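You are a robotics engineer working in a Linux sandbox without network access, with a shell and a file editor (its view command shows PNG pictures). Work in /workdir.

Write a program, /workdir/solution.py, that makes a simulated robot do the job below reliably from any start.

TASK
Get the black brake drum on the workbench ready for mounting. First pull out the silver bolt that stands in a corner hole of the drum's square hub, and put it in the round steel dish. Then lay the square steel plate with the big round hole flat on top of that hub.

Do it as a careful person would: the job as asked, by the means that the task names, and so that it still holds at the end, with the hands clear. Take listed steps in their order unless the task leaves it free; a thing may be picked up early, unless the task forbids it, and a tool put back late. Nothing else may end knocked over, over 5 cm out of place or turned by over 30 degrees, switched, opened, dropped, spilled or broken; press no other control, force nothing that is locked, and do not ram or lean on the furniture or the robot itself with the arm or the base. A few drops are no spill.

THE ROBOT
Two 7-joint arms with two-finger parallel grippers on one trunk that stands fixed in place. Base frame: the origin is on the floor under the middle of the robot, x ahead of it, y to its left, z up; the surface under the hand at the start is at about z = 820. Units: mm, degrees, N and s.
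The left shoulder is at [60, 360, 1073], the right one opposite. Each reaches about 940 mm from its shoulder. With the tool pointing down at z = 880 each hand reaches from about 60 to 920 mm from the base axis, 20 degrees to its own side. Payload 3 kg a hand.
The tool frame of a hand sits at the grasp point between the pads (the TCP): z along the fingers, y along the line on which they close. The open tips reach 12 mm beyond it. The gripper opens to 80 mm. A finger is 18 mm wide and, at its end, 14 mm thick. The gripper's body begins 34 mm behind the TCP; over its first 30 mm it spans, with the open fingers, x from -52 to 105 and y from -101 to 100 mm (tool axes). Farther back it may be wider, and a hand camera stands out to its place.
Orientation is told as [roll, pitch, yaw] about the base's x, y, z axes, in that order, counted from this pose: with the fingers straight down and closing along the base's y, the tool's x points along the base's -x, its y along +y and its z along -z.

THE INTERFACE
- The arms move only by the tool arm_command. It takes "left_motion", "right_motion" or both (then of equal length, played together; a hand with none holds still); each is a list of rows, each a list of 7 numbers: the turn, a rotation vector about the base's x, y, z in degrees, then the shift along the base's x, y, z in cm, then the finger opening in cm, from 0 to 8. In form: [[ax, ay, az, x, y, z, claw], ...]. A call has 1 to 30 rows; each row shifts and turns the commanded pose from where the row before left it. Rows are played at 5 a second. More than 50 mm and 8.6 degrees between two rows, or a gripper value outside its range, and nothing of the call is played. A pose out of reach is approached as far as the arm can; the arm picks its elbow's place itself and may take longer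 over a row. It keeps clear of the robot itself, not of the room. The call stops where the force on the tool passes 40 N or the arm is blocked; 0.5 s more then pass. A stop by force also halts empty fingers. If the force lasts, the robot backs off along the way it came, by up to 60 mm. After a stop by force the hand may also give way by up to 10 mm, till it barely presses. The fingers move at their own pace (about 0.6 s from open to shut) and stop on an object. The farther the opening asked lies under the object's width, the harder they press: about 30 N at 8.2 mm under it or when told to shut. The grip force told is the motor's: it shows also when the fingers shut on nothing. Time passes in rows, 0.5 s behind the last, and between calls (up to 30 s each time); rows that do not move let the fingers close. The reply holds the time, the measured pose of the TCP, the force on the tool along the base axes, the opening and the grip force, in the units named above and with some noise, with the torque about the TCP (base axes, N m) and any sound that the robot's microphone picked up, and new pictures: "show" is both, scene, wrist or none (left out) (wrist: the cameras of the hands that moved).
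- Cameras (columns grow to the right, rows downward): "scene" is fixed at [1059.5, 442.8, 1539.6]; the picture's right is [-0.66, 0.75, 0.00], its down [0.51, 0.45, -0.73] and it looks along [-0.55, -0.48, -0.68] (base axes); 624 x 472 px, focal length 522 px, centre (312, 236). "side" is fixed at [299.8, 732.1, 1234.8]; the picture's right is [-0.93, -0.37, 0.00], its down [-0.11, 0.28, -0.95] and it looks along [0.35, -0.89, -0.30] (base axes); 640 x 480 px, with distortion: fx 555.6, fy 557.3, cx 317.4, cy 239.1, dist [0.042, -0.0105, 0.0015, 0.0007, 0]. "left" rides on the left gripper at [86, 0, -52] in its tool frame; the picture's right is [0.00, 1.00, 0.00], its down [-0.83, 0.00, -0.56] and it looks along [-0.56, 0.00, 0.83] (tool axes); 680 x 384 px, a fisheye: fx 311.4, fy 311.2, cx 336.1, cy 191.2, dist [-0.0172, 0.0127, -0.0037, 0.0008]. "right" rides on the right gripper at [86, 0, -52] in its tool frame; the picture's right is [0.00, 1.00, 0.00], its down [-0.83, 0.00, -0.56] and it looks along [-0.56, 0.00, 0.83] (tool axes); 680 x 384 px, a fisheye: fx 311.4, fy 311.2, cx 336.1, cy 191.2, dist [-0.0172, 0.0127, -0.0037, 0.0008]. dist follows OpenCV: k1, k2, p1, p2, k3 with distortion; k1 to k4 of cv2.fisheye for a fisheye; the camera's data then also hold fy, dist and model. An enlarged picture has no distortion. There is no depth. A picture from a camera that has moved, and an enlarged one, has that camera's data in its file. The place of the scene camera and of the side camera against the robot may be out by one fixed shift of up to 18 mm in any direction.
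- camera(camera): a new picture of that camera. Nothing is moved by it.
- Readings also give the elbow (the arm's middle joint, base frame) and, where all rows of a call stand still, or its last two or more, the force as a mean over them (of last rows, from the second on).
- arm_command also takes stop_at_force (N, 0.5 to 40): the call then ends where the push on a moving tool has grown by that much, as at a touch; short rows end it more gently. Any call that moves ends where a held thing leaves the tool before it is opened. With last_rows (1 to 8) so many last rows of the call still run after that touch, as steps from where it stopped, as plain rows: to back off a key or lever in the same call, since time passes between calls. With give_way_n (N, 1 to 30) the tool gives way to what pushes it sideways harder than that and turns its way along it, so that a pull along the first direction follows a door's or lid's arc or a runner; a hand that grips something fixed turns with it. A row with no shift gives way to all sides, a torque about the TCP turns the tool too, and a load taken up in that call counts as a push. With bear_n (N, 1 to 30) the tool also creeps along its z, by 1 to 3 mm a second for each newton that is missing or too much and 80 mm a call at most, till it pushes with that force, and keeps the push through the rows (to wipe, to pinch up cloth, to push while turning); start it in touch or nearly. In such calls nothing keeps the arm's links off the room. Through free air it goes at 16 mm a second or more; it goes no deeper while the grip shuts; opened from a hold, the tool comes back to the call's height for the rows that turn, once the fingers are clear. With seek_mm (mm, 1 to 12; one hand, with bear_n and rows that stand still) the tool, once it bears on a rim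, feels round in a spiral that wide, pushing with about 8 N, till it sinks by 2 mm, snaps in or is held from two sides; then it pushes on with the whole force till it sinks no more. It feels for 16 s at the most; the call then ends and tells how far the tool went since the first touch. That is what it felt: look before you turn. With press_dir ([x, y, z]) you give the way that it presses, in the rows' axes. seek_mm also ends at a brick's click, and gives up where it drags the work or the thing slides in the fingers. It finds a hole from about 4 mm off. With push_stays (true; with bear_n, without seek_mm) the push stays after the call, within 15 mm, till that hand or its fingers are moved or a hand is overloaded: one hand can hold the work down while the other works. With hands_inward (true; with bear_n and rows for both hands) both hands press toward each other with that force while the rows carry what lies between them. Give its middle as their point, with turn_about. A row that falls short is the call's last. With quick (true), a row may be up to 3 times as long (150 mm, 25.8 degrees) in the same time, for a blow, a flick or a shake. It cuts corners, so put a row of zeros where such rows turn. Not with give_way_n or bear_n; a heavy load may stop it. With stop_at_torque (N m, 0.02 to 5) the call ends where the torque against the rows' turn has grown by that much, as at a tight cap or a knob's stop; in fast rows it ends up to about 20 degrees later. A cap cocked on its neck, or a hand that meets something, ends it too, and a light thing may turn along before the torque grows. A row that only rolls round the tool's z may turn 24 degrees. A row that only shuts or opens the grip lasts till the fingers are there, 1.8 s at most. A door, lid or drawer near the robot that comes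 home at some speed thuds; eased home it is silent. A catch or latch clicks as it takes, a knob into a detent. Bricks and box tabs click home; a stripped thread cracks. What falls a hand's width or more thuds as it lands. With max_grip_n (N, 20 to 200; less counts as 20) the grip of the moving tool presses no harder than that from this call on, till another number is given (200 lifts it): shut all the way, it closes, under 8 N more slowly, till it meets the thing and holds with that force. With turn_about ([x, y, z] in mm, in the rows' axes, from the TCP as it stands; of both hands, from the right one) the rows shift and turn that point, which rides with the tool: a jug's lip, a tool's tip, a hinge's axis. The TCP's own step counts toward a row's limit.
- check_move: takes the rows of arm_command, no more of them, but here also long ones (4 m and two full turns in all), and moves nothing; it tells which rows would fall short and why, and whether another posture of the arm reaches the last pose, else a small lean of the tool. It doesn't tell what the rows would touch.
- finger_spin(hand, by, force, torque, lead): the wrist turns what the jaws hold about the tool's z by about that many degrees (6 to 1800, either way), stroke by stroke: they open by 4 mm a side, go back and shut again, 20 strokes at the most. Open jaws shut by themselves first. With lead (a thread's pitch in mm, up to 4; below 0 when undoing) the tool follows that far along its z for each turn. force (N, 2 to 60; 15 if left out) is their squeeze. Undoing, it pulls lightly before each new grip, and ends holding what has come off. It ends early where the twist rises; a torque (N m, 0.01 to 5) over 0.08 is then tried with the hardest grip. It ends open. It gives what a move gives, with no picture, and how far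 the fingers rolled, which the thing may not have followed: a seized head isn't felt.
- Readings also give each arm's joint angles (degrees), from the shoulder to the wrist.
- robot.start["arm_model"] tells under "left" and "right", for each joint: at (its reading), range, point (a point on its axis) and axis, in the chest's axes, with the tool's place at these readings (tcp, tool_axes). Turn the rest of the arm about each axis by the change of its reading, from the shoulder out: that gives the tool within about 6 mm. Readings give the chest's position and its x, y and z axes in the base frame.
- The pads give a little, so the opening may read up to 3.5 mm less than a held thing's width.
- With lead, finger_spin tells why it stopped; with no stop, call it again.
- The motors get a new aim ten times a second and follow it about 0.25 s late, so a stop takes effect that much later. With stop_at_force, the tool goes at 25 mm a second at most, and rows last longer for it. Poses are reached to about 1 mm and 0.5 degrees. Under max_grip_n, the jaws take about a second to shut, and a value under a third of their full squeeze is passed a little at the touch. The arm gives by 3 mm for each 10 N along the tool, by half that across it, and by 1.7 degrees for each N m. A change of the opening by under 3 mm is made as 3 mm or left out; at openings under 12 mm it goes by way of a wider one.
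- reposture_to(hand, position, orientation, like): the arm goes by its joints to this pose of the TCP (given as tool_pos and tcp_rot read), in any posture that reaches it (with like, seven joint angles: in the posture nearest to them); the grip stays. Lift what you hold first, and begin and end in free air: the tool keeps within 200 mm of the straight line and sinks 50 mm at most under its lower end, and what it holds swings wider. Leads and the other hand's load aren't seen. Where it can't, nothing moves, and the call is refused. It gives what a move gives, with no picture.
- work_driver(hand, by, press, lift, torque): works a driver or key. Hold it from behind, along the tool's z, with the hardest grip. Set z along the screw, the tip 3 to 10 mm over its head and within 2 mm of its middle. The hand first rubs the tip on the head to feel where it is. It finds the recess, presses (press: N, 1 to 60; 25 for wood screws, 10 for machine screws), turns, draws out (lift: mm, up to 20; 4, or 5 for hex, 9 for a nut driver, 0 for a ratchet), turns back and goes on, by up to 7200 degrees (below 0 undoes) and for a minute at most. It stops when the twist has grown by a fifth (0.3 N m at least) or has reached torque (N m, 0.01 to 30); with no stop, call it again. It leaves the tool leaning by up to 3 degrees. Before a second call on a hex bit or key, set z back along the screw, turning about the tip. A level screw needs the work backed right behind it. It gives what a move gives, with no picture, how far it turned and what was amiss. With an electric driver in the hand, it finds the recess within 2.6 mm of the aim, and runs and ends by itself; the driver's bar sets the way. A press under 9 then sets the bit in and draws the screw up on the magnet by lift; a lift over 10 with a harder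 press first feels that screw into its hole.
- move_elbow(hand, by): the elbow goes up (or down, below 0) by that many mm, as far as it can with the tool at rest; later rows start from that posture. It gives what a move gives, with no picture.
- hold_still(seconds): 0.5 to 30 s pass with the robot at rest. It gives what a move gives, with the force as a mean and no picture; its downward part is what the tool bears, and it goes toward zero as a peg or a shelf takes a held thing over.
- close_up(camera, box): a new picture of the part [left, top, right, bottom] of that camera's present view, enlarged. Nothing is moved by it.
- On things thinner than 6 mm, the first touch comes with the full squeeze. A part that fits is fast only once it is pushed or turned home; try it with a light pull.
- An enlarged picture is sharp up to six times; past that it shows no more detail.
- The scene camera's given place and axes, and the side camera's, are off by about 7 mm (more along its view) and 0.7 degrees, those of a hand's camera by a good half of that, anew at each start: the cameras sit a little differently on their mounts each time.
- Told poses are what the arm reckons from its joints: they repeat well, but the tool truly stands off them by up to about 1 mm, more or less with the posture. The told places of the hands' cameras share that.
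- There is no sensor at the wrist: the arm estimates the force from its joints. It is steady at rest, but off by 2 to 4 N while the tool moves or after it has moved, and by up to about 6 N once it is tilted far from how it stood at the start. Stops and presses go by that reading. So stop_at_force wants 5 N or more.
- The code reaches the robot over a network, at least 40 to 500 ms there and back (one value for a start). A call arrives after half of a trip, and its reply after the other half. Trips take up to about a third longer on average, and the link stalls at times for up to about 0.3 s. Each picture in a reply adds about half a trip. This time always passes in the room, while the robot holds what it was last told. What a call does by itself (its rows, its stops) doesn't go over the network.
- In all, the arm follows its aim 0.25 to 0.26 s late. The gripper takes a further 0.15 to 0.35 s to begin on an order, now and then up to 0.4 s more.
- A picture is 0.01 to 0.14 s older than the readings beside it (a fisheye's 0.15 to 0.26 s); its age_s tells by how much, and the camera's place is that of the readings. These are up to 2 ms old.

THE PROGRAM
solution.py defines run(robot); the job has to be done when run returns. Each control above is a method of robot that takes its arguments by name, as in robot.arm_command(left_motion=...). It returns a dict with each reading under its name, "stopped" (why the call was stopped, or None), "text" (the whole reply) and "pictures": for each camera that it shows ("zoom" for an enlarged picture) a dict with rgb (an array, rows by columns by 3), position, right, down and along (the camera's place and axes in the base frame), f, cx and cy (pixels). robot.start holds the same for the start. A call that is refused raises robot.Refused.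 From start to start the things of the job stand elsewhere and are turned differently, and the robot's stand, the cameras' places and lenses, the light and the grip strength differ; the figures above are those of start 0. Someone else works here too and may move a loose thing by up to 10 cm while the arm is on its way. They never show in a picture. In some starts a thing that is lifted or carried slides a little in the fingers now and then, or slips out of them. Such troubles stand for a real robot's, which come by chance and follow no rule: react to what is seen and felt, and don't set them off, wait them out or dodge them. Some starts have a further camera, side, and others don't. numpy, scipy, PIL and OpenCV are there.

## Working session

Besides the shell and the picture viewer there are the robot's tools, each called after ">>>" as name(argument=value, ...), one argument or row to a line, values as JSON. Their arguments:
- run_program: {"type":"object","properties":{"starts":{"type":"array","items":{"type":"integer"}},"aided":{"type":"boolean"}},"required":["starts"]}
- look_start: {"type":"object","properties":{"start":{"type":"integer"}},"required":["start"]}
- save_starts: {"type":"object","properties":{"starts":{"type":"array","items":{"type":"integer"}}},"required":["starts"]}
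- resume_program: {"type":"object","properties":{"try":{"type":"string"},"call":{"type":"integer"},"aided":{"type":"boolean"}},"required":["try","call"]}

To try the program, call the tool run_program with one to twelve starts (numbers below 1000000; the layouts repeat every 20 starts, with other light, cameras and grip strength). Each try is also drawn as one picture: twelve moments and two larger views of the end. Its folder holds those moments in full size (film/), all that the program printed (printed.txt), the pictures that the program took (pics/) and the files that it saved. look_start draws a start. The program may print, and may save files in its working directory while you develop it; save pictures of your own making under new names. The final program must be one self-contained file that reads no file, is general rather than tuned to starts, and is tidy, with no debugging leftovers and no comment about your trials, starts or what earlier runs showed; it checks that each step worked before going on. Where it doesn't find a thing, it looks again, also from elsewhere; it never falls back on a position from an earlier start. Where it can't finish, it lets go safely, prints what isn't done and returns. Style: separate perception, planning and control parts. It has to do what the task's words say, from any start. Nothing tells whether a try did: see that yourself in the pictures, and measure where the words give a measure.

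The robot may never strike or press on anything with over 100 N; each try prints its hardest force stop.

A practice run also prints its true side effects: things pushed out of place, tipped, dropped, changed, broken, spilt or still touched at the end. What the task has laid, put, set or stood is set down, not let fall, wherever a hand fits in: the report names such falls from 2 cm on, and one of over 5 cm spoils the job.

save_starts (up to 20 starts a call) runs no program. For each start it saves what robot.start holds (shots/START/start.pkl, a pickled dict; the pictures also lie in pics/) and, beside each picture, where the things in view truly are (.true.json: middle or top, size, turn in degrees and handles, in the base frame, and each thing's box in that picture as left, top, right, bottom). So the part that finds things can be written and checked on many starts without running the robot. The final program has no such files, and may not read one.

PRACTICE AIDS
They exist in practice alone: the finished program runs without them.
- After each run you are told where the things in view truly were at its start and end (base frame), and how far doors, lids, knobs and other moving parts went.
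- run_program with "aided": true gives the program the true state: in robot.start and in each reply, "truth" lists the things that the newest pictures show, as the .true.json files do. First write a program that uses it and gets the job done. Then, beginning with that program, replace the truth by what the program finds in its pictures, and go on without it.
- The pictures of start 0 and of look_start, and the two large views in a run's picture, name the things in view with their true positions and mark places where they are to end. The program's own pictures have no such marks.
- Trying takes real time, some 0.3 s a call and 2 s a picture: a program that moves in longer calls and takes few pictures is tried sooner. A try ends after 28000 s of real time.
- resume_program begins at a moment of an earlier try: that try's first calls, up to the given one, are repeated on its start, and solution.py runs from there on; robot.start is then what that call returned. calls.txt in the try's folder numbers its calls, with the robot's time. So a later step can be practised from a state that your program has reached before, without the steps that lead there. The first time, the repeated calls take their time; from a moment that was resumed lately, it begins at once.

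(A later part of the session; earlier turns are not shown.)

```bash
cd /workdir && cat src/a_head.py; cat src/x_drop.py src/x_trace.py src/x_under.py src/x_dev.py build.sh ed.py
```

```text
"""Get the brake drum ready: move the silver bolt from its hub to the dish, then lay the plate on the hub.

The plate is wider than the jaws open, so it is carried by spreading both fingers inside its big hole.
Parts of this file: geometry, perception, planning, control, and the job that ties them together.
Lengths are in mm, angles in degrees and forces in N; places are in the base frame.
"""
import itertools
from dataclasses import dataclass, field, replace
from functools import cached_property, lru_cache

import cv2
import numpy as np
from scipy import fft, ndimage
from scipy.linalg import block_diag
from scipy.optimize import least_squares
from scipy.spatial.transform import Rotation

# ======================================================================================
# Geometry
# ======================================================================================

BENCH_Z = 820.0                     # nominal; the hand feels for each surface that it works on

# Sizes of the parts. Heights count from the surface that a part stands on.
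CORNER_HOLES = np.array([[32.0, 36.0], [-32.0, 36.0], [-32.0, -36.0], [32.0, -36.0]])
DRUM_RADIUS, DRUM_UNDERSIDE, DRUM_RIM, DRUM_FACE, DRUM_FITTINGS = 124.3, 32.0, 94.5, 98.0, 120.0
HUB_HALF, HUB_TOP = (45.3, 49.3), 122.0
BOSS_RADIUS, BOSS_TOP = 22.4, 137.0
BOLT_TOP, BOLT_LENGTH, BOLT_HEAD, FLANGE_RADIUS = 140.0, 41.0, 9.0, 10.5
BOLT_RINGS = np.array([(along, 4.8) for along in np.linspace(-20.5, 9.0, 11)]     # from its middle, and radius
                      + [(9.5, FLANGE_RADIUS), (11.3, FLANGE_RADIUS)] + [(along, 8.2) for along in (14.5, 17.5, 20.5)])
PLATE_HALF, PLATE_THICK, PLATE_RADIUS, BORE_RADIUS = (52.0, 56.0), 10.0, 72.0, 23.5
DISH_RADIUS, DISH_RIM, DISH_FLOOR_RADIUS, DISH_FLOOR = 73.0, 42.0, 61.0, 14.0
CLUTTER_TOP = 55.0                  # small things that lie about on the bench

# The hand, in its tool frame.
TIP_LENGTH, FINGER_HALF_WIDTH = 12.0, 9.0
FINGER_PROFILE = ((TIP_LENGTH, 14), (-4, 14), (-9, 18), (-15, 23), (-21, 27))        # z, and the thickness there
TOOL_DOWN = np.diag([-1.0, 1.0, -1.0])
UP = np.array([0.0, 0.0, 1.0])
SIDES = ("left", "right")


class Trouble(Exception):
    """A step did not work; the text says what was noticed."""


def turn(axis, degrees):
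    return Rotation.from_euler(axis, degrees, degrees=True).as_matrix()


def heading(degrees):
    return np.array([np.cos(np.radians(degrees)), np.sin(np.radians(degrees)), 0.0])


def bearing(vector):
    return float(np.degrees(np.arctan2(vector[1], vector[0])))


def wrap(angle, period=360.0):
    return (angle + period / 2) % period - period / 2


def span(a, b):
    """Level distance between two points, or between rows of points."""
    return np.linalg.norm(np.asarray(a)[..., :2] - np.asarray(b)[..., :2], axis=-1)


def box_points(xs, ys, zs):
    return np.array(list(itertools.product(xs, ys, zs)), float)


def bolt_drop(lean):
    """How far the lowest point of the bolt lies under its middle, when it leans that much from upright."""
    return float((BOLT_RINGS @ (-np.cos(np.radians(lean)), np.sin(np.radians(lean)))).max())


@dataclass(frozen=True)
class Pose:
    """A pose of the tool. It leans only about the line on which the fingers close, so the pads stay upright.

    The yaw is not wrapped, which keeps track of the wrist's winding. A positive tilt raises the camera.
    """
    pos: np.ndarray
    yaw: float
    tilt: float = 0.0

    @cached_property
    def axes(self):
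        return turn("yz", [self.tilt, self.yaw]) @ TOOL_DOWN

    @property
    def tip_drop(self):
        """How far the lowest corner of the finger tips lies under the TCP."""
        tilt = np.radians(self.tilt)
        return TIP_LENGTH * np.cos(tilt) + FINGER_HALF_WIDTH * abs(np.sin(tilt))

    def to_base(self, points):
        return self.pos + np.asarray(points) @ self.axes.T

    def shifted(self, shift):
        return replace(self, pos=self.pos + shift)

    def raised(self, height):
        return self.shifted(UP * height)

    def at_height(self, z):
        return self.raised(z - self.pos[2])

    def swung(self, centre, degrees):
        """This pose turned about the upright line through a point."""
        return Pose(centre + turn("z", degrees) @ (self.pos - centre), self.yaw + degrees, self.tilt)

    def towards(self, other, share):
        return Pose(self.pos + (other.pos - self.pos) * share, self.yaw + (other.yaw - self.yaw) * share,
                    self.tilt + (other.tilt - self.tilt) * share)


@dataclass(frozen=True)
class Place:
    """Where a part is: the middle of its underside, its axes, and how well a picture bears that out (0 to 1)."""
    pos: np.ndarray
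    axes: np.ndarray = field(default_factory=lambda: np.eye(3))
    score: float = 0.0

    @property
    def yaw(self):
        return bearing(self.axes[:, 0])

    @property
    def lean(self):
        return float(np.degrees(np.arccos(np.clip(self.axes[2, 2], -1, 1))))

    def to_base(self, points):
        return self.pos + np.asarray(points) @ self.axes.T

    def to_own(self, points):
        return (np.asarray(points) - self.pos) @ self.axes

    def above(self, height):
        return self.to_base(UP * height)

    def turned(self, degrees):
        return replace(self, axes=turn("z", degrees) @ self.axes)

    def laid_at(self, z):
        """This place, brought upright onto a surface at that height."""
        return Place(np.append(self.pos[:2], z), turn("z", self.yaw), self.score)

    def seen_from(self, frame):
        """This place in the frame of a tool pose or of another place."""
        return replace(self, pos=(self.pos - frame.pos) @ frame.axes, axes=frame.axes.T @ self.axes)

    def carried_by(self, frame):
        """The reverse of seen_from."""
        return replace(self, pos=frame.to_base(self.pos), axes=frame.axes @ self.axes)



_lay = BoltStep.lay_in_dish
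ATTEMPTS = 8
def _drop(self):
    n = getattr(self, 'dropped', 0)
    if n >= 2:
        return _lay(self)
    self.dropped = n + 1
    arm, world = self.arm, self.world
    if n == 0:
        self.top = arm.aim
        self.rng = np.random.default_rng(int(abs(self.cell.robot.start['left_tool_pos'][0] * 10 + world.dish.pos[0] * 1000)))
    else:
        self.cell.go(arm, [self.top])
    goal = look_poses(arm.reach, world, world.dish.above(DISH_FLOOR), 0, **DISH_FRAMING)[0]
    path = [arm.aim] + route(arm.reach, world, arm.aim, goal)
    k = int(np.argmax([span(a.pos, b.pos) for a, b in zip(path, path[1:])]))
    arm.move(path[1:k + 1], CARRY)
    s = np.linspace(0, 1, 20)[1:]
    poses = [path[k].towards(path[k + 1], x) for x in s * s * (3 - 2 * s)]
    rows = rows_through([arm.aim, *poses], 0)
    j = int(self.rng.integers(0, 15)) if n == 0 else int(self.rng.integers(11, 18))
    for r in rows[j:]: r[6] = min(arm.width / 10 + 2, 8)
    arm.reading = arm.robot.arm_command(**{arm.side + '_motion': rows})
    arm.aim = arm.measured(poses[-1].yaw) if arm.reading['stopped'] else poses[-1]
    arm.holds = None
    arm.last_held_at = poses[min(j + 2, len(poses) - 1)].pos
    raise Trouble('drop %d' % j)
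BoltStep.lay_in_dish = _drop
PlateStep.attempt = lambda self: None

_insp = BoltStep.inspect
def _t2(self):
    for n, kw, r in self.cell.robot.log[::-1]:
        T = [] if isinstance(r, str) else r.get('truth') or []; T = T['things'] if isinstance(T, dict) else T
        for t in T:
            if 'silver' in t['name']: return np.array(t['centre'])
def _inspect(self, spot, changes=None):
    n0 = len(self.cell.robot.log)
    b = _insp(self, spot, changes); t = _t2(self)
    nv = sum(n == 'camera' for n, kw, r in self.cell.robot.log[n0:])
    if t is None or span(spot, t) < 50 or b.score > .38:
        print('insp v%d r%.0f s%.2f l%.0f' % (nv, span(b.pos, self.world.drum.pos), b.score, b.lean), '' if t is None else 'err %.0f tr %.0f' % (np.linalg.norm(b.pos - t), span(t, self.world.drum.pos)))
    return b
BoltStep.inspect = _inspect
_sd = Cell.slide_drum
def _slide(self, arm, shifts):
    p = self.world.drum
    _sd(self, arm, shifts)
    print('slid', np.round(shifts[0]), '->', np.round(self.world.drum.pos - p.pos), 'yaw %.0f' % (self.world.drum.yaw - p.yaw), 'inset %.0f' % self.world.bench.inset(p.pos))
Cell.slide_drum = _slide

_S = {'chest position': [-0.1, 0.2, 1073.0], 'chest axes': [[1.0, 0.0, 0.0], [0.0, 1.0, 0.0], [0.0, 0.0, 1.0]], 'arm_model': {'left': {'at': [8.89, -16.03, 8.56, 120.7, 2.44, 75.18, 16.5], 'range': [[-164.0, 164.0], [-99.0, 99.0], [-164.0, 164.0], [6.0, 174.0], [-164.0, 164.0], [-33.0, 179.0], [-209.0, 119.0]], 'point': [[60.0, 360.0, 0.0], [60.0, 360.0, 0.0], [-26.2, 373.5, 303.7], [49.3, 349.2, 326.2], [424.5, 234.4, 307.7], [424.5, 234.4, 307.7], [508.9, 209.5, 200.7]], 'axis': [[0.0, 0.0, -1.0], [0.1545, 0.988, 0.0], [0.2728, -0.0427, -0.9611], [0.2942, 0.9549, 0.0411], [-0.9269, 0.2746, 0.2558], [0.284, 0.9588, 0.0], [0.0, 0.0, 1.0]], 'slides':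 [False, False, False, False, False, False, False], 'tcp': [508.9, 209.5, 100.7], 'tool_axes': [[-1.0, 0.0, 0.0], [0.0, 1.0, 0.0], [0.0, 0.0, -1.0]]}, 'right': {'at': [6.38, -13.84, 4.5, 107.96, 1.07, 85.77, 10.76], 'range': [[-164.0, 164.0], [-99.0, 99.0], [-164.0, 164.0], [6.0, 174.0], [-164.0, 164.0], [-33.0, 179.0], [-209.0, 119.0]], 'point': [[60.0, -360.0, 0.0], [60.0, -360.0, 0.0], [-15.1, -368.4, 306.8], [63.5, -353.1, 326.5], [445.5, -279.6, 380.9], [445.5, -279.6, 380.9], [532.1, -263.3, 274.1]], 'axis': [[0.0, 0.0, 1.0], [-0.1111, 0.9938, 0.0], [-0.2378, -0.0266, 0.971], [-0.1865, 0.9823, -0.0188], [0.9801, 0.1847, -0.0724], [-0.1852, 0.9827, -0.0002], [0.0013, 0.0001, -1.0]], 'slides': [False, False, False, False, False, False, False], 'tcp': [532.2, -263.3, 174.1], 'tool_axes': [[-1.0, 0.0015, -0.0013], [0.0015, 1.0, 0.0001], [0.0013, 0.0001, -1.0]]}}}
_run1 = run
def run(robot):
    robot.start = {**_S, **robot.start, 'pictures': {'scene': {'position': [1271.1, 366.3, 1482.8]}}}
    init = Arm.__init__
    def _init(s, r, side):
        init(s, r, side)
        s.easy_joints = _S['arm_model'][side]['at']
    Arm.__init__ = _init
    deliver = BoltStep.deliver
    def _deliver(self):
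        if not self.loosened:
            self.use(self.lead); self.arm.grip(80)
            self.cell.examine(self.arm, DRUM, (55, -55))
            self.take_survey(self.cell.fixed_view(), self.world.drum.above(130) + box_points((-1, 1), (-1, 1), (0,)))
            self.loosened = True
            self.arm.last_held_at = np.array([570., -120, 1000])
        deliver(self)
    BoltStep.deliver = _deliver
    _run1(robot)


import pickle, traceback, builtins
_real_run = run
_eyes = []
_eye_init = Eye.__init__
def _init(s): _eye_init(s); _eyes.append(s)
Eye.__init__ = _init
class _Proxy:
    def __init__(s, robot): s._r, s.log, s.Refused, s.start = robot, [], robot.Refused, robot.start; s.t=0; s.add('start', {}, robot.start)
    def add(s, name, kw, r):
        r = dict(r); s.t = r.get('time', s.t); r['mounts'] = dict(zip(SIDES, [e.state[:6].copy() for e in _eyes]))
        r['pictures'] = {c: {**p, 'rgb': cv2.imencode('.png', p['rgb'])[1]} for c, p in r.get('pictures', {}).items()}
        s.log.append((name, kw, r))
    def __getattr__(s, name):
        f = getattr(s._r, name)
        def call(**kw):
            try: r = f(**kw)
            except s.Refused as e: s.log.append((name, kw, 'REFUSED %s' % e)); builtins.print('REFUSED', name, e); raise
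            s.add(name, kw, r); return r
        return call
def run(robot):
    global print
    p = _Proxy(robot)
    print = lambda *a: builtins.print('[%d %.0fs]' % (len(p.log) - 1, p.t), *(str(x).replace('; the commanded pose is now the measured one', '').replace('. ', ' ') for x in a))
    try: _real_run(p)
    except Exception: builtins.print(traceback.format_exc()[-300:])
    finally: pickle.dump(p.log, open('log.pkl', 'wb'))
#!/bin/bash
cd /workdir/src; cat a_head.py b1_see.py b2_fit.py b3_bolt.py c_plan.py d_ctl.py e_job.py $1 > ../solution.py; python3 -m py_compile ../solution.py && wc -l ../solution.py
def sub(f,a,b):
    s=open('/workdir/src/'+f).read(); assert s.count(a)==1,(f,a,s.count(a)); open('/workdir/src/'+f,'w').write(s.replace(a,b))
def between(f,a,b,new):
    """replace from the start of marker a up to (not including) marker b"""
    s=open('/workdir/src/'+f).read(); assert s.count(a)==1,(f,a,s.count(a)); i=s.index(a); j=s.index(b,i+1) if b else len(s)
    open('/workdir/src/'+f,'w').write(s[:i]+new+s[j:])
```

```bash
cd /workdir && cat src/b1_see.py src/b2_fit.py
```

```text
# ======================================================================================
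# Perception
# ======================================================================================

@dataclass(frozen=True)
class View:
    """A picture, with the place of its camera. The axes are the picture's right, its down and the line of sight."""
    picture: dict
    tone: np.ndarray
    pos: np.ndarray
    axes: np.ndarray

    @classmethod
    def of(cls, picture):
        grey = picture["rgb"].astype(np.float32).mean(axis=2)
        axes = Rotation.from_matrix(np.column_stack([picture[key] for key in ("right", "down", "along")]))
        return cls(picture, cv2.GaussianBlur(np.log(grey + 14), (0, 0), 0.6), np.array(picture["position"], float),
                   axes.as_matrix())

    def remounted(self, mount):
        """The view with its camera shifted and turned in its own frame; mount holds the shift and the turn."""
        spin = Rotation.from_rotvec(mount[3:], degrees=True).as_matrix()
        return replace(self, pos=self.pos + self.axes @ mount[:3], axes=self.axes @ spin)

    def without(self, points):
        """The view with the region blanked out that the points enclose: what a held thing hides."""
        tone = self.tone.copy()
        cv2.fillConvexPoly(tone, cv2.convexHull(np.rint(self.project(points)).astype(np.int32)), np.nan)
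        return replace(self, tone=tone)

    def project(self, points):
        x, y, z = np.moveaxis((np.asarray(points) - self.pos) @ self.axes, -1, 0)
        lens = self.picture
        if lens.get("model") == "fisheye":
            radius = np.hypot(x, y) + 1e-9
            angle = np.arctan2(radius, z)
            scale = angle * np.polyval([*lens["dist"][::-1], 1], np.minimum(angle, 1.5) ** 2) / radius
            u, v = x * scale, y * scale
        else:
            u, v = (np.clip(part / np.maximum(z, 1e-3), -2, 2) for part in (x, y))
            if "dist" in lens:
                k1, k2, p1, p2, k3 = lens["dist"]
                r2 = u * u + v * v
                scale = np.polyval([k3, k2, k1, 1], r2)
                u, v = (u * scale + 2 * p1 * u * v + p2 * (r2 + 2 * u * u),
                        v * scale + 2 * p2 * u * v + p1 * (r2 + 2 * v * v))
        return np.stack([lens["cx"] + lens["f"] * u, lens["cy"] + lens.get("fy", lens["f"]) * v], axis=-1)

    def sample(self, points, image=None):
        """The tones (or the values of another image) at a grid of points; NaN outside the picture."""
        pixels = self.project(points).astype(np.float32)
        return cv2.remap(self.tone if image is None else image, pixels[..., 0], pixels[..., 1], cv2.INTER_LINEAR,
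                         borderValue=(np.nan,) * 3)


@dataclass(frozen=True)
class Outline:
    """Points on level edges of a part, in its own frame. Where `signed`, the normal points from dark to bright."""
    points: np.ndarray
    normals: np.ndarray
    signed: np.ndarray
    weights: np.ndarray

    def __add__(self, other):
        return Outline(*(np.concatenate(pair) for pair in zip(vars(self).values(), vars(other).values())))

    def __getitem__(self, chosen):
        return Outline(*(values[chosen] for values in vars(self).values()))


def edge(points, normals, height, inside, weight):
    """A closed edge with outward normals. inside: 1 if it is brighter there, -1 if darker, 0 if either may be."""
    count = len(points)
    return Outline(np.column_stack([points, np.full(count, height)]),
                   np.column_stack([normals, np.zeros(count)]) * (-inside or 1),
                   np.full(count, bool(inside)), np.full(count, weight / count))


def circle(radius, height, inside=0, weight=1.0, centre=(0, 0)):
    angles = np.linspace(0, 2 * np.pi, int(np.clip(radius * 1.6, 14, 90)), endpoint=False)
    normals = np.column_stack([np.cos(angles), np.sin(angles)])
    return edge(centre + radius * normals, normals, height, inside, weight)


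def square(half, height, inside, weight, corner):
    points, normals = [], []
    for sx, sy in itertools.product((1, -1), repeat=2):
        x, y = half[0] - corner, half[1] - corner
        bend = [(np.cos(a), np.sin(a)) for a in np.radians((20, 45, 70))]
        way = [(1, 0)] * 8 + bend + [(0, 1)] * 8
        steps = (np.arange(8) + 0.5) / 8
        core = [(x, y * s) for s in steps] + [(x, y)] * 3 + [(x * s, y) for s in steps]
        points.append((np.array(core) + corner * np.array(way)) * (sx, sy))
        normals.append(np.array(way) * (sx, sy))
    return edge(np.vstack(points), np.vstack(normals), height, inside, weight)


def corner_holes(radius, height, weight):
    holes = [circle(radius, height, -1, weight / 4, centre) for centre in CORNER_HOLES]
    return sum(holes[1:], holes[0])


@dataclass(frozen=True)
class Part:
    """How a part looks from close by and from afar, and the score that it reaches at least from afar."""
    name: str
    top: float
    outline: Outline
    rough_outline: Outline
    rough_score: float
    yaws: tuple = tuple(np.arange(0.0, 180.0, 3.0))


HUB_EDGES = (corner_holes(5.0, HUB_TOP, 0.35) + square(HUB_HALF, HUB_TOP, 1, 0.4, 14.5)
             + circle(BOSS_RADIUS, BOSS_TOP - 4, 1, 0.25))
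PLATE_EDGES = (corner_holes(5.8, PLATE_THICK, 0.4) + square(PLATE_HALF, PLATE_THICK, 0, 0.35, 12.5)
               + circle(BORE_RADIUS, PLATE_THICK, 0, 0.25))
DISH_EDGES = circle(DISH_RADIUS + 1.2, DISH_RIM, 0, 0.6) + circle(DISH_FLOOR_RADIUS + 2, DISH_FLOOR - 1.5, 0, 0.4)
DRUM_EDGE = circle(DRUM_RADIUS, DRUM_RIM, 0, 0.5)
DRUM = Part("drum", HUB_TOP, HUB_EDGES, HUB_EDGES + DRUM_EDGE, 0.42)
PLATE = Part("plate", PLATE_THICK, PLATE_EDGES, PLATE_EDGES, 0.55)
DISH = Part("dish", DISH_FLOOR, DISH_EDGES, DISH_EDGES, 0.55, (0.0,))
SURE = 0.62                         # the share of an outline that has to fit in a close view


def level_grid(low, high, step):
    """Points of a level grid between two corners, at the height of the first; rows run along x, columns along y."""
    x, y = np.meshgrid(np.arange(low[0], high[0], step), np.arange(low[1], high[1], step), indexing="ij")
    return np.dstack([x, y, np.full(x.shape, low[2])])


def look_up(grid, values, points):
    """What the values on a level grid come to at the points."""
    cells = (np.asarray(points) - grid[0, 0])[..., :2] / span(grid[1, 0], grid[0, 0])
    return ndimage.map_coordinates(values, np.moveaxis(cells, -1, 0), order=1)


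def edge_field(view, grid, faint=0.02):
    """The direction of the edge at each point of the grid as a complex number, of length near 1 for a clear edge."""
    tone = cv2.GaussianBlur(view.sample(grid), (0, 0), 0.8)
    along_x, along_y = np.gradient(tone)
    slope = np.nan_to_num(along_x + 1j * along_y)
    return (slope / np.sqrt(abs(slope) ** 2 + faint ** 2)).astype(np.complex64)


def search(view, outline, low, high, step, yaws=(0.0,), count=1):
    """The best places of an upright part between two corners; the first corner gives the height it stands at."""
    margin = span(outline.points, (0, 0)).max() + 3 * step
    grid = level_grid(np.subtract(low, (margin, margin, 0)), np.add(high, (margin, margin, 0)), step)
    shape = [fft.next_fast_len(size) for size in grid.shape[:2]]
    layers = []
    for height, signed in sorted(set(zip(outline.points[:, 2], outline.signed))):
        edges = edge_field(view, grid + height * UP)
        chosen = (outline.points[:, 2] == height) & (outline.signed == signed)
        edges = edges if signed else ndimage.gaussian_filter(edges ** 2, 1.0)
        layers.append((outline[chosen], 1 if signed else 2, fft.fft2(edges, shape) / float(outline.weights.sum())))
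    best, best_yaw = np.full(grid.shape[:2], -1.0), np.zeros(grid.shape[:2])
    for yaw in yaws:
        spectrum, spin = 0, np.exp(1j * np.radians(yaw))
        for part, power, edges in layers:
            cells = (part.points[:, 0] + 1j * part.points[:, 1]) * spin / step
            template = np.zeros(shape, np.complex64)
            np.add.at(template, (np.rint(cells.real).astype(int), np.rint(cells.imag).astype(int)),
                      part.weights * ((part.normals[:, 0] + 1j * part.normals[:, 1]) * spin) ** power)
            spectrum = spectrum + edges * np.conj(fft.fft2(template))
        scores = fft.ifft2(spectrum).real[:grid.shape[0], :grid.shape[1]]
        best, best_yaw = np.maximum(scores, best), np.where(scores > best, yaw, best_yaw)
    best[np.any((grid < low)[..., :2] | (grid > high)[..., :2], axis=-1)] = -1
    places = []
    for _ in range(count):
        cell = np.unravel_index(np.argmax(best), best.shape)
        places.append(Place(grid[cell], turn("z", best_yaw[cell]), float(best[cell])))
        best[span(grid, grid[cell]) < margin / 2] = -1
    return places


@dataclass(frozen=True)
class Match:
    """Points of an outline, and the edges that were found for them in a view: a pixel and the way across it."""
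    outline: Outline
    pixels: np.ndarray
    across: np.ndarray

    def __getitem__(self, chosen):
        return Match(self.outline[chosen], self.pixels[chosen], self.across[chosen])

    def misses(self, view, place):
        return ((view.project(place.to_base(self.outline.points)) - self.pixels) * self.across).sum(axis=1)


def trace(view, outline, place, within):
    """Looks for the edge of each point of the outline, up to `within` mm to either side of where it should be."""
    offsets = np.arange(-within - 0.4, within + 0.5, 0.2)
    lines = place.to_base(outline.points[:, None] + offsets[:, None] * outline.normals[:, None])
    pixels = view.project(lines)
    stride = np.linalg.norm(pixels[:, -1] - pixels[:, 0], axis=1) / len(offsets) + 1e-9
    slope = ndimage.gaussian_filter1d(view.sample(lines), 1.5, axis=1, order=1, mode="nearest")
    slope = np.nan_to_num(slope) / stride[:, None]
    slope = np.where(outline.signed[:, None], slope, abs(slope))
    peaks = (slope == ndimage.maximum_filter1d(slope, 3, axis=1)) & (slope > 0.015) & (abs(offsets) <= within)
    best = np.argmax(peaks * slope * np.exp(-(offsets / within) ** 2), axis=1)
    found = np.flatnonzero(peaks.any(axis=1))
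    points = lines[found, best[found]]
    along = view.project(points + np.cross(UP, outline.normals[found]) @ place.axes.T * 0.5) - view.project(points)
    across = along[:, ::-1] * (1, -1) / np.linalg.norm(along, axis=1, keepdims=True)
    return Match(outline[found], pixels[found, best[found]], across)


def nudged(place, change):
    """The place shifted by change[:3], and turned by the rotation vector change[3:]."""
    return replace(place, pos=place.pos + change[:3],
                   axes=Rotation.from_rotvec(change[3:], degrees=True).as_matrix() @ place.axes)


def weighed(match, misses, pixel_noise=0.7, worth=12.0):
    """Residuals in which stray edges count for little, and a whole outline as much as `worth` sure points."""
    return np.sign(misses) * np.sqrt(worth * match.outline.weights * np.log1p((misses / pixel_noise) ** 2))


def share_shown(view, outline, place):
    """The share of an outline that lies within the picture."""
    return np.average(np.isfinite(view.sample(place.to_base(outline.points)[None])[0]), weights=outline.weights)


def refine(view, outline, guess, leeway):
    """Fits the outline to the edges in the view. leeway: how far each of the six values of a nudge may be off."""
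    change = np.zeros(6)
    for within in (4.0, 3.0, 2.0, 1.4):
        match = trace(view, outline, nudged(guess, change * leeway), within)
        change = least_squares(lambda c: np.append(
            weighed(match, match.misses(view, nudged(guess, c * leeway)), within / 2), c), change, max_nfev=12).x
    place = nudged(guess, change * leeway)
    match = match[abs(match.misses(view, place)) < 1.3]
    fitting = match.outline.weights.sum() / outline.weights.sum()
    return replace(place, score=float(fitting / max(share_shown(view, outline, place), 0.75))), match


def locate(view, outline, near, within, heights=(0.0,), yaws=np.arange(0.0, 180.0, 4.0), lean=0.3):
    """The place of a part up to `within` mm from a point, at about one of the heights over it, and its match."""
    corner = np.array([within, within, 0.0])
    guess = max((search(view, outline, near + height * UP - corner, near + height * UP + corner, 1.5, yaws)[0]
                 for height in heights), key=lambda place: place.score)
    guesses = [guess, guess.turned(90)] if np.ptp(yaws) > 90 else [guess]
    leeway = np.array([10, 10, 5, lean, lean, 10])
    return max((refine(view, outline, guess, leeway) for guess in guesses), key=lambda fit: fit[0].score)


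class Eye:
    """The camera on one hand. It learns how it truly sits from views, from several sides, of parts that stand still.

    Its state holds the camera's mount, and then the x, y and yaw of the part that it saw last.
    """

    def __init__(self):
        self.state = np.zeros(9)
        self.covariance = np.diag([2.5, 2.5, 6.0, 0.3, 0.3, 0.3, 1e3, 1e3, 1e3]) ** 2
        self.trained = False

    def view(self, picture):
        return View.of(picture).remounted(self.state[:6])

    def find(self, picture, part, near, within):
        """The place of an upright part that stands at the height of `near`, or None."""
        heights = (0.0,) if self.trained else (-12.0, -6.0, 0.0, 6.0, 12.0)
        place, match = locate(self.view(picture), part.outline, near, within, heights, part.yaws)
        if place.score < SURE or abs(place.pos[2] - near[2]) > (5 if self.trained else 22):
            return None
        self.learn(View.of(picture), match, place, near[2])
        return Place(np.append(self.state[6:8], near[2]), turn("z", self.state[8]), place.score)

    def learn(self, view, match, place, z):
        """Takes in a sighting, as a further one of the last part unless that would fit badly."""
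        def residuals(state, mean, root):
            part = Place(np.append(state[6:8], z), turn("z", state[8]))
            misses = match.misses(view.remounted(state[:6]), part) * np.sqrt(20 * match.outline.weights)
            return np.append(misses, root @ (state - mean))

        start = np.array([*self.state[:6], *place.pos[:2], place.yaw])
        last = np.append(self.state[:8], place.yaw + wrap(self.state[8] - place.yaw, 180))
        priors = ((start, block_diag(self.covariance[:6, :6], 1e4 * np.eye(3))),
                  (last, self.covariance + np.diag([0] * 6 + [0.2, 0.2, 0.05])))
        anew, again = (least_squares(residuals, start, args=(mean, np.linalg.cholesky(np.linalg.inv(spread)).T))
                       for mean, spread in priors)
        fit = again if again.cost < anew.cost + 8 else anew
        self.state, self.covariance, self.trained = fit.x, np.linalg.inv(fit.jac.T @ fit.jac), True


def rough_places(view, part, z, count=3):
    """Likely places of a part anywhere on the bench, best first."""
    places = search(view, part.rough_outline, (150, -950, z), (1150, 950, z), 2.5, part.yaws[::2], 12)
    if part is DISH:
        places = [replace(place, score=place.score + glitter(view, place.above(DISH_FLOOR + 8))) for place in places]
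    return sorted((place for place in places if place.score > part.rough_score), key=lambda place: -place.score)[:count]


def rough_place_near(view, part, known):
    """Where a far camera, which is a little off, shows a part whose place is known; or None."""
    return next((place for place in rough_places(view, part, BENCH_Z) if span(place.pos, known.pos) < 70), None)


def glitter(view, centre):
    """How much detail, other than plain edges, there is about a point. The shiny dish has a lot, painted rings none."""
    grid = level_grid(centre - (60, 60, 0), centre + (60, 60, 0), 2.0)
    edges = edge_field(view, grid, 0.03)
    detail = ndimage.gaussian_filter(abs(edges) ** 2, 4) - abs(ndimage.gaussian_filter(edges ** 2, 4))
    return float(detail[span(grid, centre) < 50].mean())


def open_holes(view, drum):
    """Tells for each corner hole of the hub whether the view shows it empty: dark, against a lighter rim."""
    def tones(radius, centre):
        return view.sample(drum.to_base(circle(radius, HUB_TOP, centre=centre).points)[None])

    return np.array([np.percentile(tones(7.5, hole), 25) - np.median(tones(3, hole)) > 0.35 for hole in CORNER_HOLES])


@dataclass(frozen=True)
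class Chart:
    """Which cells of a level grid are taken."""
    grid: np.ndarray
    taken: np.ndarray

    @property
    def step(self):
        return self.grid[1, 0, 0] - self.grid[0, 0, 0]

    @cached_property
    def distances(self):
        return ndimage.distance_transform_edt(np.pad(~self.taken, 1))[1:-1, 1:-1] * self.step

    def room(self, points):
        """The distance of points from the nearest taken cell."""
        return look_up(self.grid, self.distances, points)

    def share_taken(self, points):
        return float(np.mean(self.room(points) < 1))

    def inset(self, point):
        """How far a point lies within the outer bounds of the free cells."""
        bounds = cv2.convexHull(np.float32(self.grid[~self.taken][:, :2]))
        return cv2.pointPolygonTest(bounds, (float(point[0]), float(point[1])), True)

    def near(self, points, radius):
        return span(self.grid[..., None, :], points).min(axis=-1) < radius

    def blocked(self, points, radius):
        """The chart with the cells taken that lie that near to any of the points."""
        return replace(self, taken=self.taken | self.near(points, radius))

    def without(self, points, radius):
        """The chart with the cells freed that lie that near to any of the points."""
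        return replace(self, taken=self.taken & ~self.near(points, radius))


def dish_chart(view, dish):
    """What lies on the floor of the dish, told by its fine detail from the smooth sheen of the steel."""
    middle = dish.above(DISH_FLOOR + 4)
    grid = level_grid(middle - (70, 70, 0), middle + (70, 70, 0), 0.5)
    tone = view.sample(grid)
    fine = ndimage.gaussian_filter(tone, 1.0) - ndimage.gaussian_filter(tone, 3.5)
    busy = ~(ndimage.gaussian_filter(fine ** 2, 3) < 0.04 ** 2) & (span(grid, middle) < DISH_FLOOR_RADIUS - 5)
    brush = cv2.getStructuringElement(cv2.MORPH_ELLIPSE, (11, 11))
    things = cv2.morphologyEx(cv2.morphologyEx(np.uint8(busy), cv2.MORPH_CLOSE, brush), cv2.MORPH_OPEN, brush)
    return Chart(grid, (things > 0) | (span(grid, middle) > DISH_FLOOR_RADIUS))


def bench_chart(view, plate):
    """The bare bench: the smooth region of one tint round the plate, with the plate's own place.

    Painted lines are passed over. The region does not spread through narrow gaps, such as faint bits of an edge.
    """
    grid = level_grid((100, -950, plate.pos[2]), (1200, 950), 4.0)
    colours = view.sample(grid, np.log(view.picture["rgb"].astype(np.float32) + 14))
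    seen = np.isfinite(colours).all(axis=2)
    colours = ndimage.median_filter(np.nan_to_num(colours), (5, 5, 1))
    tone = colours.mean(axis=2, keepdims=True)
    tint = colours - tone
    slopes = ndimage.gaussian_gradient_magnitude(np.dstack([tone, 4 * tint]), 0.8, axes=(0, 1))
    round_plate = seen & (abs(span(grid, plate.pos) - PLATE_RADIUS - 35) < 25)
    smooth = seen & (slopes.max(axis=2) < 0.07) & (abs(tint - np.median(tint[round_plate], axis=0)).max(axis=2) < 0.07)
    cores = ndimage.label(ndimage.distance_transform_edt(smooth) > 5)[0]
    votes = np.bincount(cores[round_plate], minlength=2)
    bare = ndimage.binary_dilation(cores == 1 + np.argmax(votes[1:]), iterations=8, mask=smooth)
    return Chart(grid, ~bare & (span(grid, plate.pos) > PLATE_RADIUS + 12))


def sight_held_plate(view, expected):
    """The place of the plate, which is about where expected and may lean, or None."""
    place, _ = locate(view, PLATE.outline, expected.pos, 9, yaws=expected.yaw + np.arange(-14, 15, 2.0), lean=4.0)
    return place if place.score > 0.5 else None


def has_stayed(view, outline, place):
    """Whether a part is still at its place, though the view may show only a piece of its outline."""
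    here, anywhere = (search(view, outline, place.pos - corner, place.pos + corner, 2.0, (place.yaw,))[0]
                      for corner in ((7, 7, 0), (110, 110, 0)))
    return here.score > 0.8 * anywhere.score


def by_label(views, drum):
    """The drum's place, turned so that its white label lies toward its -y. That tells where its fittings stand."""
    spots = drum.to_base([[(x, y, DRUM_FACE) for x in range(-20, 21, 4)] for y in (-80, 80)])
    near, far = np.nan_to_num([view.sample(spots) for view in views]).mean(axis=2).max(axis=0)
    return drum if near > far else drum.turned(180)
```

```bash
cd /workdir && ls runs | tail -30; cat /tmp/lk.py; cat /tmp/fiteval.py | head -30; diff <(cat src_v7/e_job.py) src/e_job.py | head -150
```

```text
052_start111
052_start112
052_start114
052_start117
052_start120
052_start124
052_start125
052_start126
053_start111
053_start112
053_start114
053_start117
053_start120
053_start124
053_start125
053_start126
054_start127
054_start128
054_start129
054_start131
054_start132
054_start133
054_start134
054_start135
054_start136
054_start137
054_start138
054_start139
055_start133
056_start133
import sys; sys.path.insert(0,'/tmp')
from fiteval import *
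from mont import mont
def load(run): return pickle.load(open('/workdir/runs/%s/log.pkl'%run,'rb'))
def views(L,a,b):
    for i in range(a,b):
        n,kw,r=L[i]
        if isinstance(r,dict):
            for c,p in r.get('pictures',{}).items():
                if 'rgb' not in p: continue
                v=S.View.of({**p,'rgb':cv2.imdecode(p['rgb'],1)})
                if c in r['mounts']: v=v.remounted(r['mounts'][c])
                yield i,c,v
def crop(v,pt,half=70,K=2,gamma=0.6):
    im=v.picture['rgb'][...,::-1]; im=np.uint8(255*(im/255.)**gamma)
    q=v.project(np.array(pt,float))
    return cv2.resize(cv2.getRectSubPix(np.ascontiguousarray(im),(2*half,2*half),(float(q[0]),float(q[1]))),None,fx=K,fy=K,interpolation=cv2.INTER_CUBIC)
def truth(L,i,key):
    for n,kw,r in L[i::-1]:
        T=[] if isinstance(r,str) else r.get('truth') or []; T=T['things'] if isinstance(T,dict) else T
        for t in T:
            if key in t['name']: return np.array(t['centre'])
import sys,glob,pickle,numpy as np,cv2
sys.path.insert(0,'/workdir')
src=''.join(open('/workdir/src/'+f).read() for f in ('a_head.py','b1_see.py','b2_fit.py','b3_bolt.py','c_plan.py'))
import types; S=types.ModuleType('S'); sys.modules['S']=S; exec(src,S.__dict__)
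def unpack(vs):
    out=[]
    for png,p,pos,axes in vs:
        g=cv2.imdecode(png,0); v=S.View.of({**p,'rgb':np.dstack([g]*3)}); out.append(S.replace(v,pos=pos,axes=axes))
    return out
def samples():
    for f in sorted(glob.glob('/workdir/runs/049_*/fits.pkl')):
        for k,d in enumerate(pickle.load(open(f,'rb'))):
            d['name']=f.split('/')[-2][9:]+'.%d'%k
            d['world']=S.World(S.Place(d['drum']),S.Place(d['dish']))
            if d['changes']:
                o,a=d['changes']; d['ch']=S.Changes(S.level_grid(o,o+(a.shape[0]*1.5-.1,a.shape[1]*1.5-.1,0),1.5),a)
            yield d
if __name__=='__main__':
    D=list(samples()); print(len(D), sum(S.span(d['spot'],d['truth'])<35 for d in D), [ (len(d['steep']),len(d['flat'])) for d in D if len(d['steep'])<4 or len(d['flat'])<5])
128a129,159
>     def chart_bench(self, unfit_spots=()):
>         """Charts the bare bench from the scene camera, set right by the drum, whose place a hand has measured."""
>         self.seek(PLATE)
>         world, view = self.world, self.fixed_view()
>         plate, drum = rough_place_near(view, PLATE, world.plate), rough_place_near(view, DRUM, world.drum)
>         if plate:
>             chart = bench_chart(view, plate)
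>             shift = world.drum.pos - drum.pos if drum else world.plate.pos - plate.pos
>             world.bench = Chart(chart.grid + shift, chart.taken)
>         if world.bench:
>             world.bench = world.bench.blocked([world.dish.pos, *unfit_spots], DISH_RADIUS)
> 
>     def slide_drum(self, arm, shifts):
>         """Takes the drum by its boss, and slides it by the first of the shifts that the arm can make."""
>         world = self.world
>         shift = next((shift for shift in shifts if ranked(boss_grasps(arm.reach, world, shift))), None)
>         if shift is None:
>             raise Trouble("there is no way to slide the drum")
>         arm.grip(BOSS_OPENING)
>         grasp = self.hover(arm, ranked(boss_grasps(arm.reach, world, shift)), lambda grasp: [grasp.shifted(shift)])
>         grasp = grasp.shifted(self.confirm(arm, DRUM))
>         if arm.feel(grasp):
>             raise Trouble("the fingers met something beside the boss")
>         arm.grip(0)
>         arm.feel(grasp.shifted(shift), DRUM_FORCE)
>         world.drum = replace(world.drum, pos=world.drum.pos + (arm.pos - grasp.pos) * (1, 1, 0))
>         arm.play([arm.measured(grasp.yaw)])
>         arm.grip(80)
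>         arm.rise()
>         self.examine(arm, DRUM, (55, -55))
> 
153d183
<     goal = "the bolt is not in the dish"
158,159c188,189
<         self.survey = []            # (pose of the hand or None, view), from while the bolt stood in its hole
<         self.loosened = False
---
>         self.survey = []            # (pose of the hand or None, view), from while the bolt's place was known
>         self.loosened = self.delivered = False
161a192,196
>         self.drum_home = None       # where the drum belongs, once it has been slid off a dropped bolt
> 
>     @property
>     def goal(self):
>         return "the drum is not back in its place" if self.delivered else "the bolt is not in the dish"
166a202,207
>         if not self.delivered:
>             self.deliver()
>         if self.drum_home is not None:
>             self.put_drum_back()
> 
>     def deliver(self):
176a218
>         self.delivered = True
188c230
<         self.take_survey(scene, head)
---
>         self.take_survey(scene, head + box_points((-11, 11), (-11, 11), (2, HUB_TOP - BOLT_TOP)))
191c233
<     def take_survey(self, scene, head):
---
>     def take_survey(self, scene, bolt_space):
196,200c238,243
<         views = [(None, scene)]
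<         for target, winding, height in ((world.drum.above(HUB_TOP), -55, 180), (world.drum.above(HUB_TOP), 55, 180),
<                                         (between, 70, 240), (between, -70, 240)):
<             pose = self.cell.go(arm, look_poses(arm.reach, world, target, winding, height, 24))
<             views.append((pose, arm.view()))
---
>         foot = world.drum.pos + (DRUM_RADIUS - 20) * heading(bearing(way))
>         inward = wrap(bearing(-way) - arm.reach.direction(foot) - np.mean(WINDING[arm.side])) + np.mean(WINDING[arm.side])
>         hub = world.drum.above(HUB_TOP)
>         choices = (look_poses(arm.reach, world, *look) for look in (
>             (hub, -55, 180, 24), (hub, 55, 180, 24), (between, 70, 240, 24), (between, -70, 240, 24), (foot, inward, 90, 52)))
>         views = [(None, scene)] + [(arm.aim, view) for view in self.cell.views_from(arm, choices)]
202,203c245
<         standing = head + box_points((-11, 11), (-11, 11), (2, HUB_TOP - BOLT_TOP))
<         self.survey = [(pose, view.without(standing) if pose else view) for pose, view in views]
---
>         self.survey = [(pose, view.without(bolt_space) if pose else view) for pose, view in views]
261c303
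<         for spot in [*(head - 12 * UP for head in heads), *changes.spots()]:
---
>         for spot in [*(head - 12 * UP for head in heads), *changes.spots(), *world.spots_under_drum(lost_at)]:
312c354,355
<             views += self.cell.views_from(arm, (look_poses(arm.reach, world, spot, w, *framing) for w in windings))
---
>             choices = (look_poses(arm.reach, world, spot, winding, *framing) for winding in windings)
>             views += self.cell.views_from(arm, ([p for p in poses if not world.hides(spot, p)] for poses in choices))
331c374,394
<         raise Trouble("neither hand can get at the dropped bolt")
---
>         return []
> 
>     def uncover(self, bolt):
>         """Slides the drum off a bolt that lies at its foot, and returns the bolt's place after that."""
>         cell, world = self.cell, self.world
>         cell.chart_bench()
>         self.use(self.lead)
>         if self.drum_home is None:
>             self.drum_home = world.drum.pos
>         cell.slide_drum(self.arm, ranked(drum_shifts(world, bolt)) if world.bench else [])
>         bolt = self.inspect(bolt.pos)
>         if bolt.score < BOLT_LIKELY:
>             raise Trouble("the bolt does not show where the drum stood over it")
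>         self.take_survey(cell.fixed_view(), bolt.to_base(box_points((-11, 11), (-11, 11), (-22, 22))))
>         return bolt
> 
>     def put_drum_back(self):
>         self.use(self.lead)
>         self.cell.slide_drum(self.arm, [self.drum_home - self.world.drum.pos])
>         if span(self.world.drum.pos, self.drum_home) > 20:
>             raise Trouble("the drum did not slide back")
348,349c411,417
<         grasp = self.straddle(self.choose_grasps(bolt, contents))
<         arm = self.arm
---
>         grasps = self.choose_grasps(bolt, contents)
>         if not grasps and bolt.pos[2] < BENCH_Z + DRUM_UNDERSIDE and span(bolt.pos, self.world.drum.pos) < DRUM_BERTH:
>             bolt = self.uncover(bolt)
>             grasps = self.choose_grasps(bolt, contents)
>         if not grasps:
>             raise Trouble("neither hand can get at the dropped bolt")
>         grasp, arm = self.straddle(grasps), self.arm
415,431c483,489
<             if self.mounted:
<                 return self.check()
<             self.cell.seek(DRUM, DISH, PLATE)
<             plan = self.choose()
<             {"mount": self.mount, "lift": self.shift, "slide": self.slide, "drag": self.drag}[plan.kind](plan)
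<         raise Trouble("the plate could not be brought within reach of the hub")
< 
<     def chart_bench(self):
<         """Charts the bare bench from the scene camera, set right by the drum, whose place a hand has measured."""
<         world, view = self.world, self.cell.fixed_view()
<         plate, drum = rough_place_near(view, PLATE, world.plate), rough_place_near(view, DRUM, world.drum)
<         if plate:
<             chart = bench_chart(view, plate)
<             shift = world.drum.pos - drum.pos if drum else world.plate.pos - plate.pos
<             world.bench = Chart(chart.grid + shift, chart.taken)
<         if world.bench:
<             world.bench = world.bench.blocked([world.dish.pos, *self.unfit_spots], DISH_RADIUS)
---
>             if not self.mounted:
>                 self.cell.seek(DRUM, DISH, PLATE)
>                 plan = self.choose()
>                 {"mount": self.mount, "lift": self.shift, "slide": self.slide, "drag": self.drag}[plan.kind](plan)
>         if not self.mounted:
>             raise Trouble("the plate could not be brought within reach of the hub")
```

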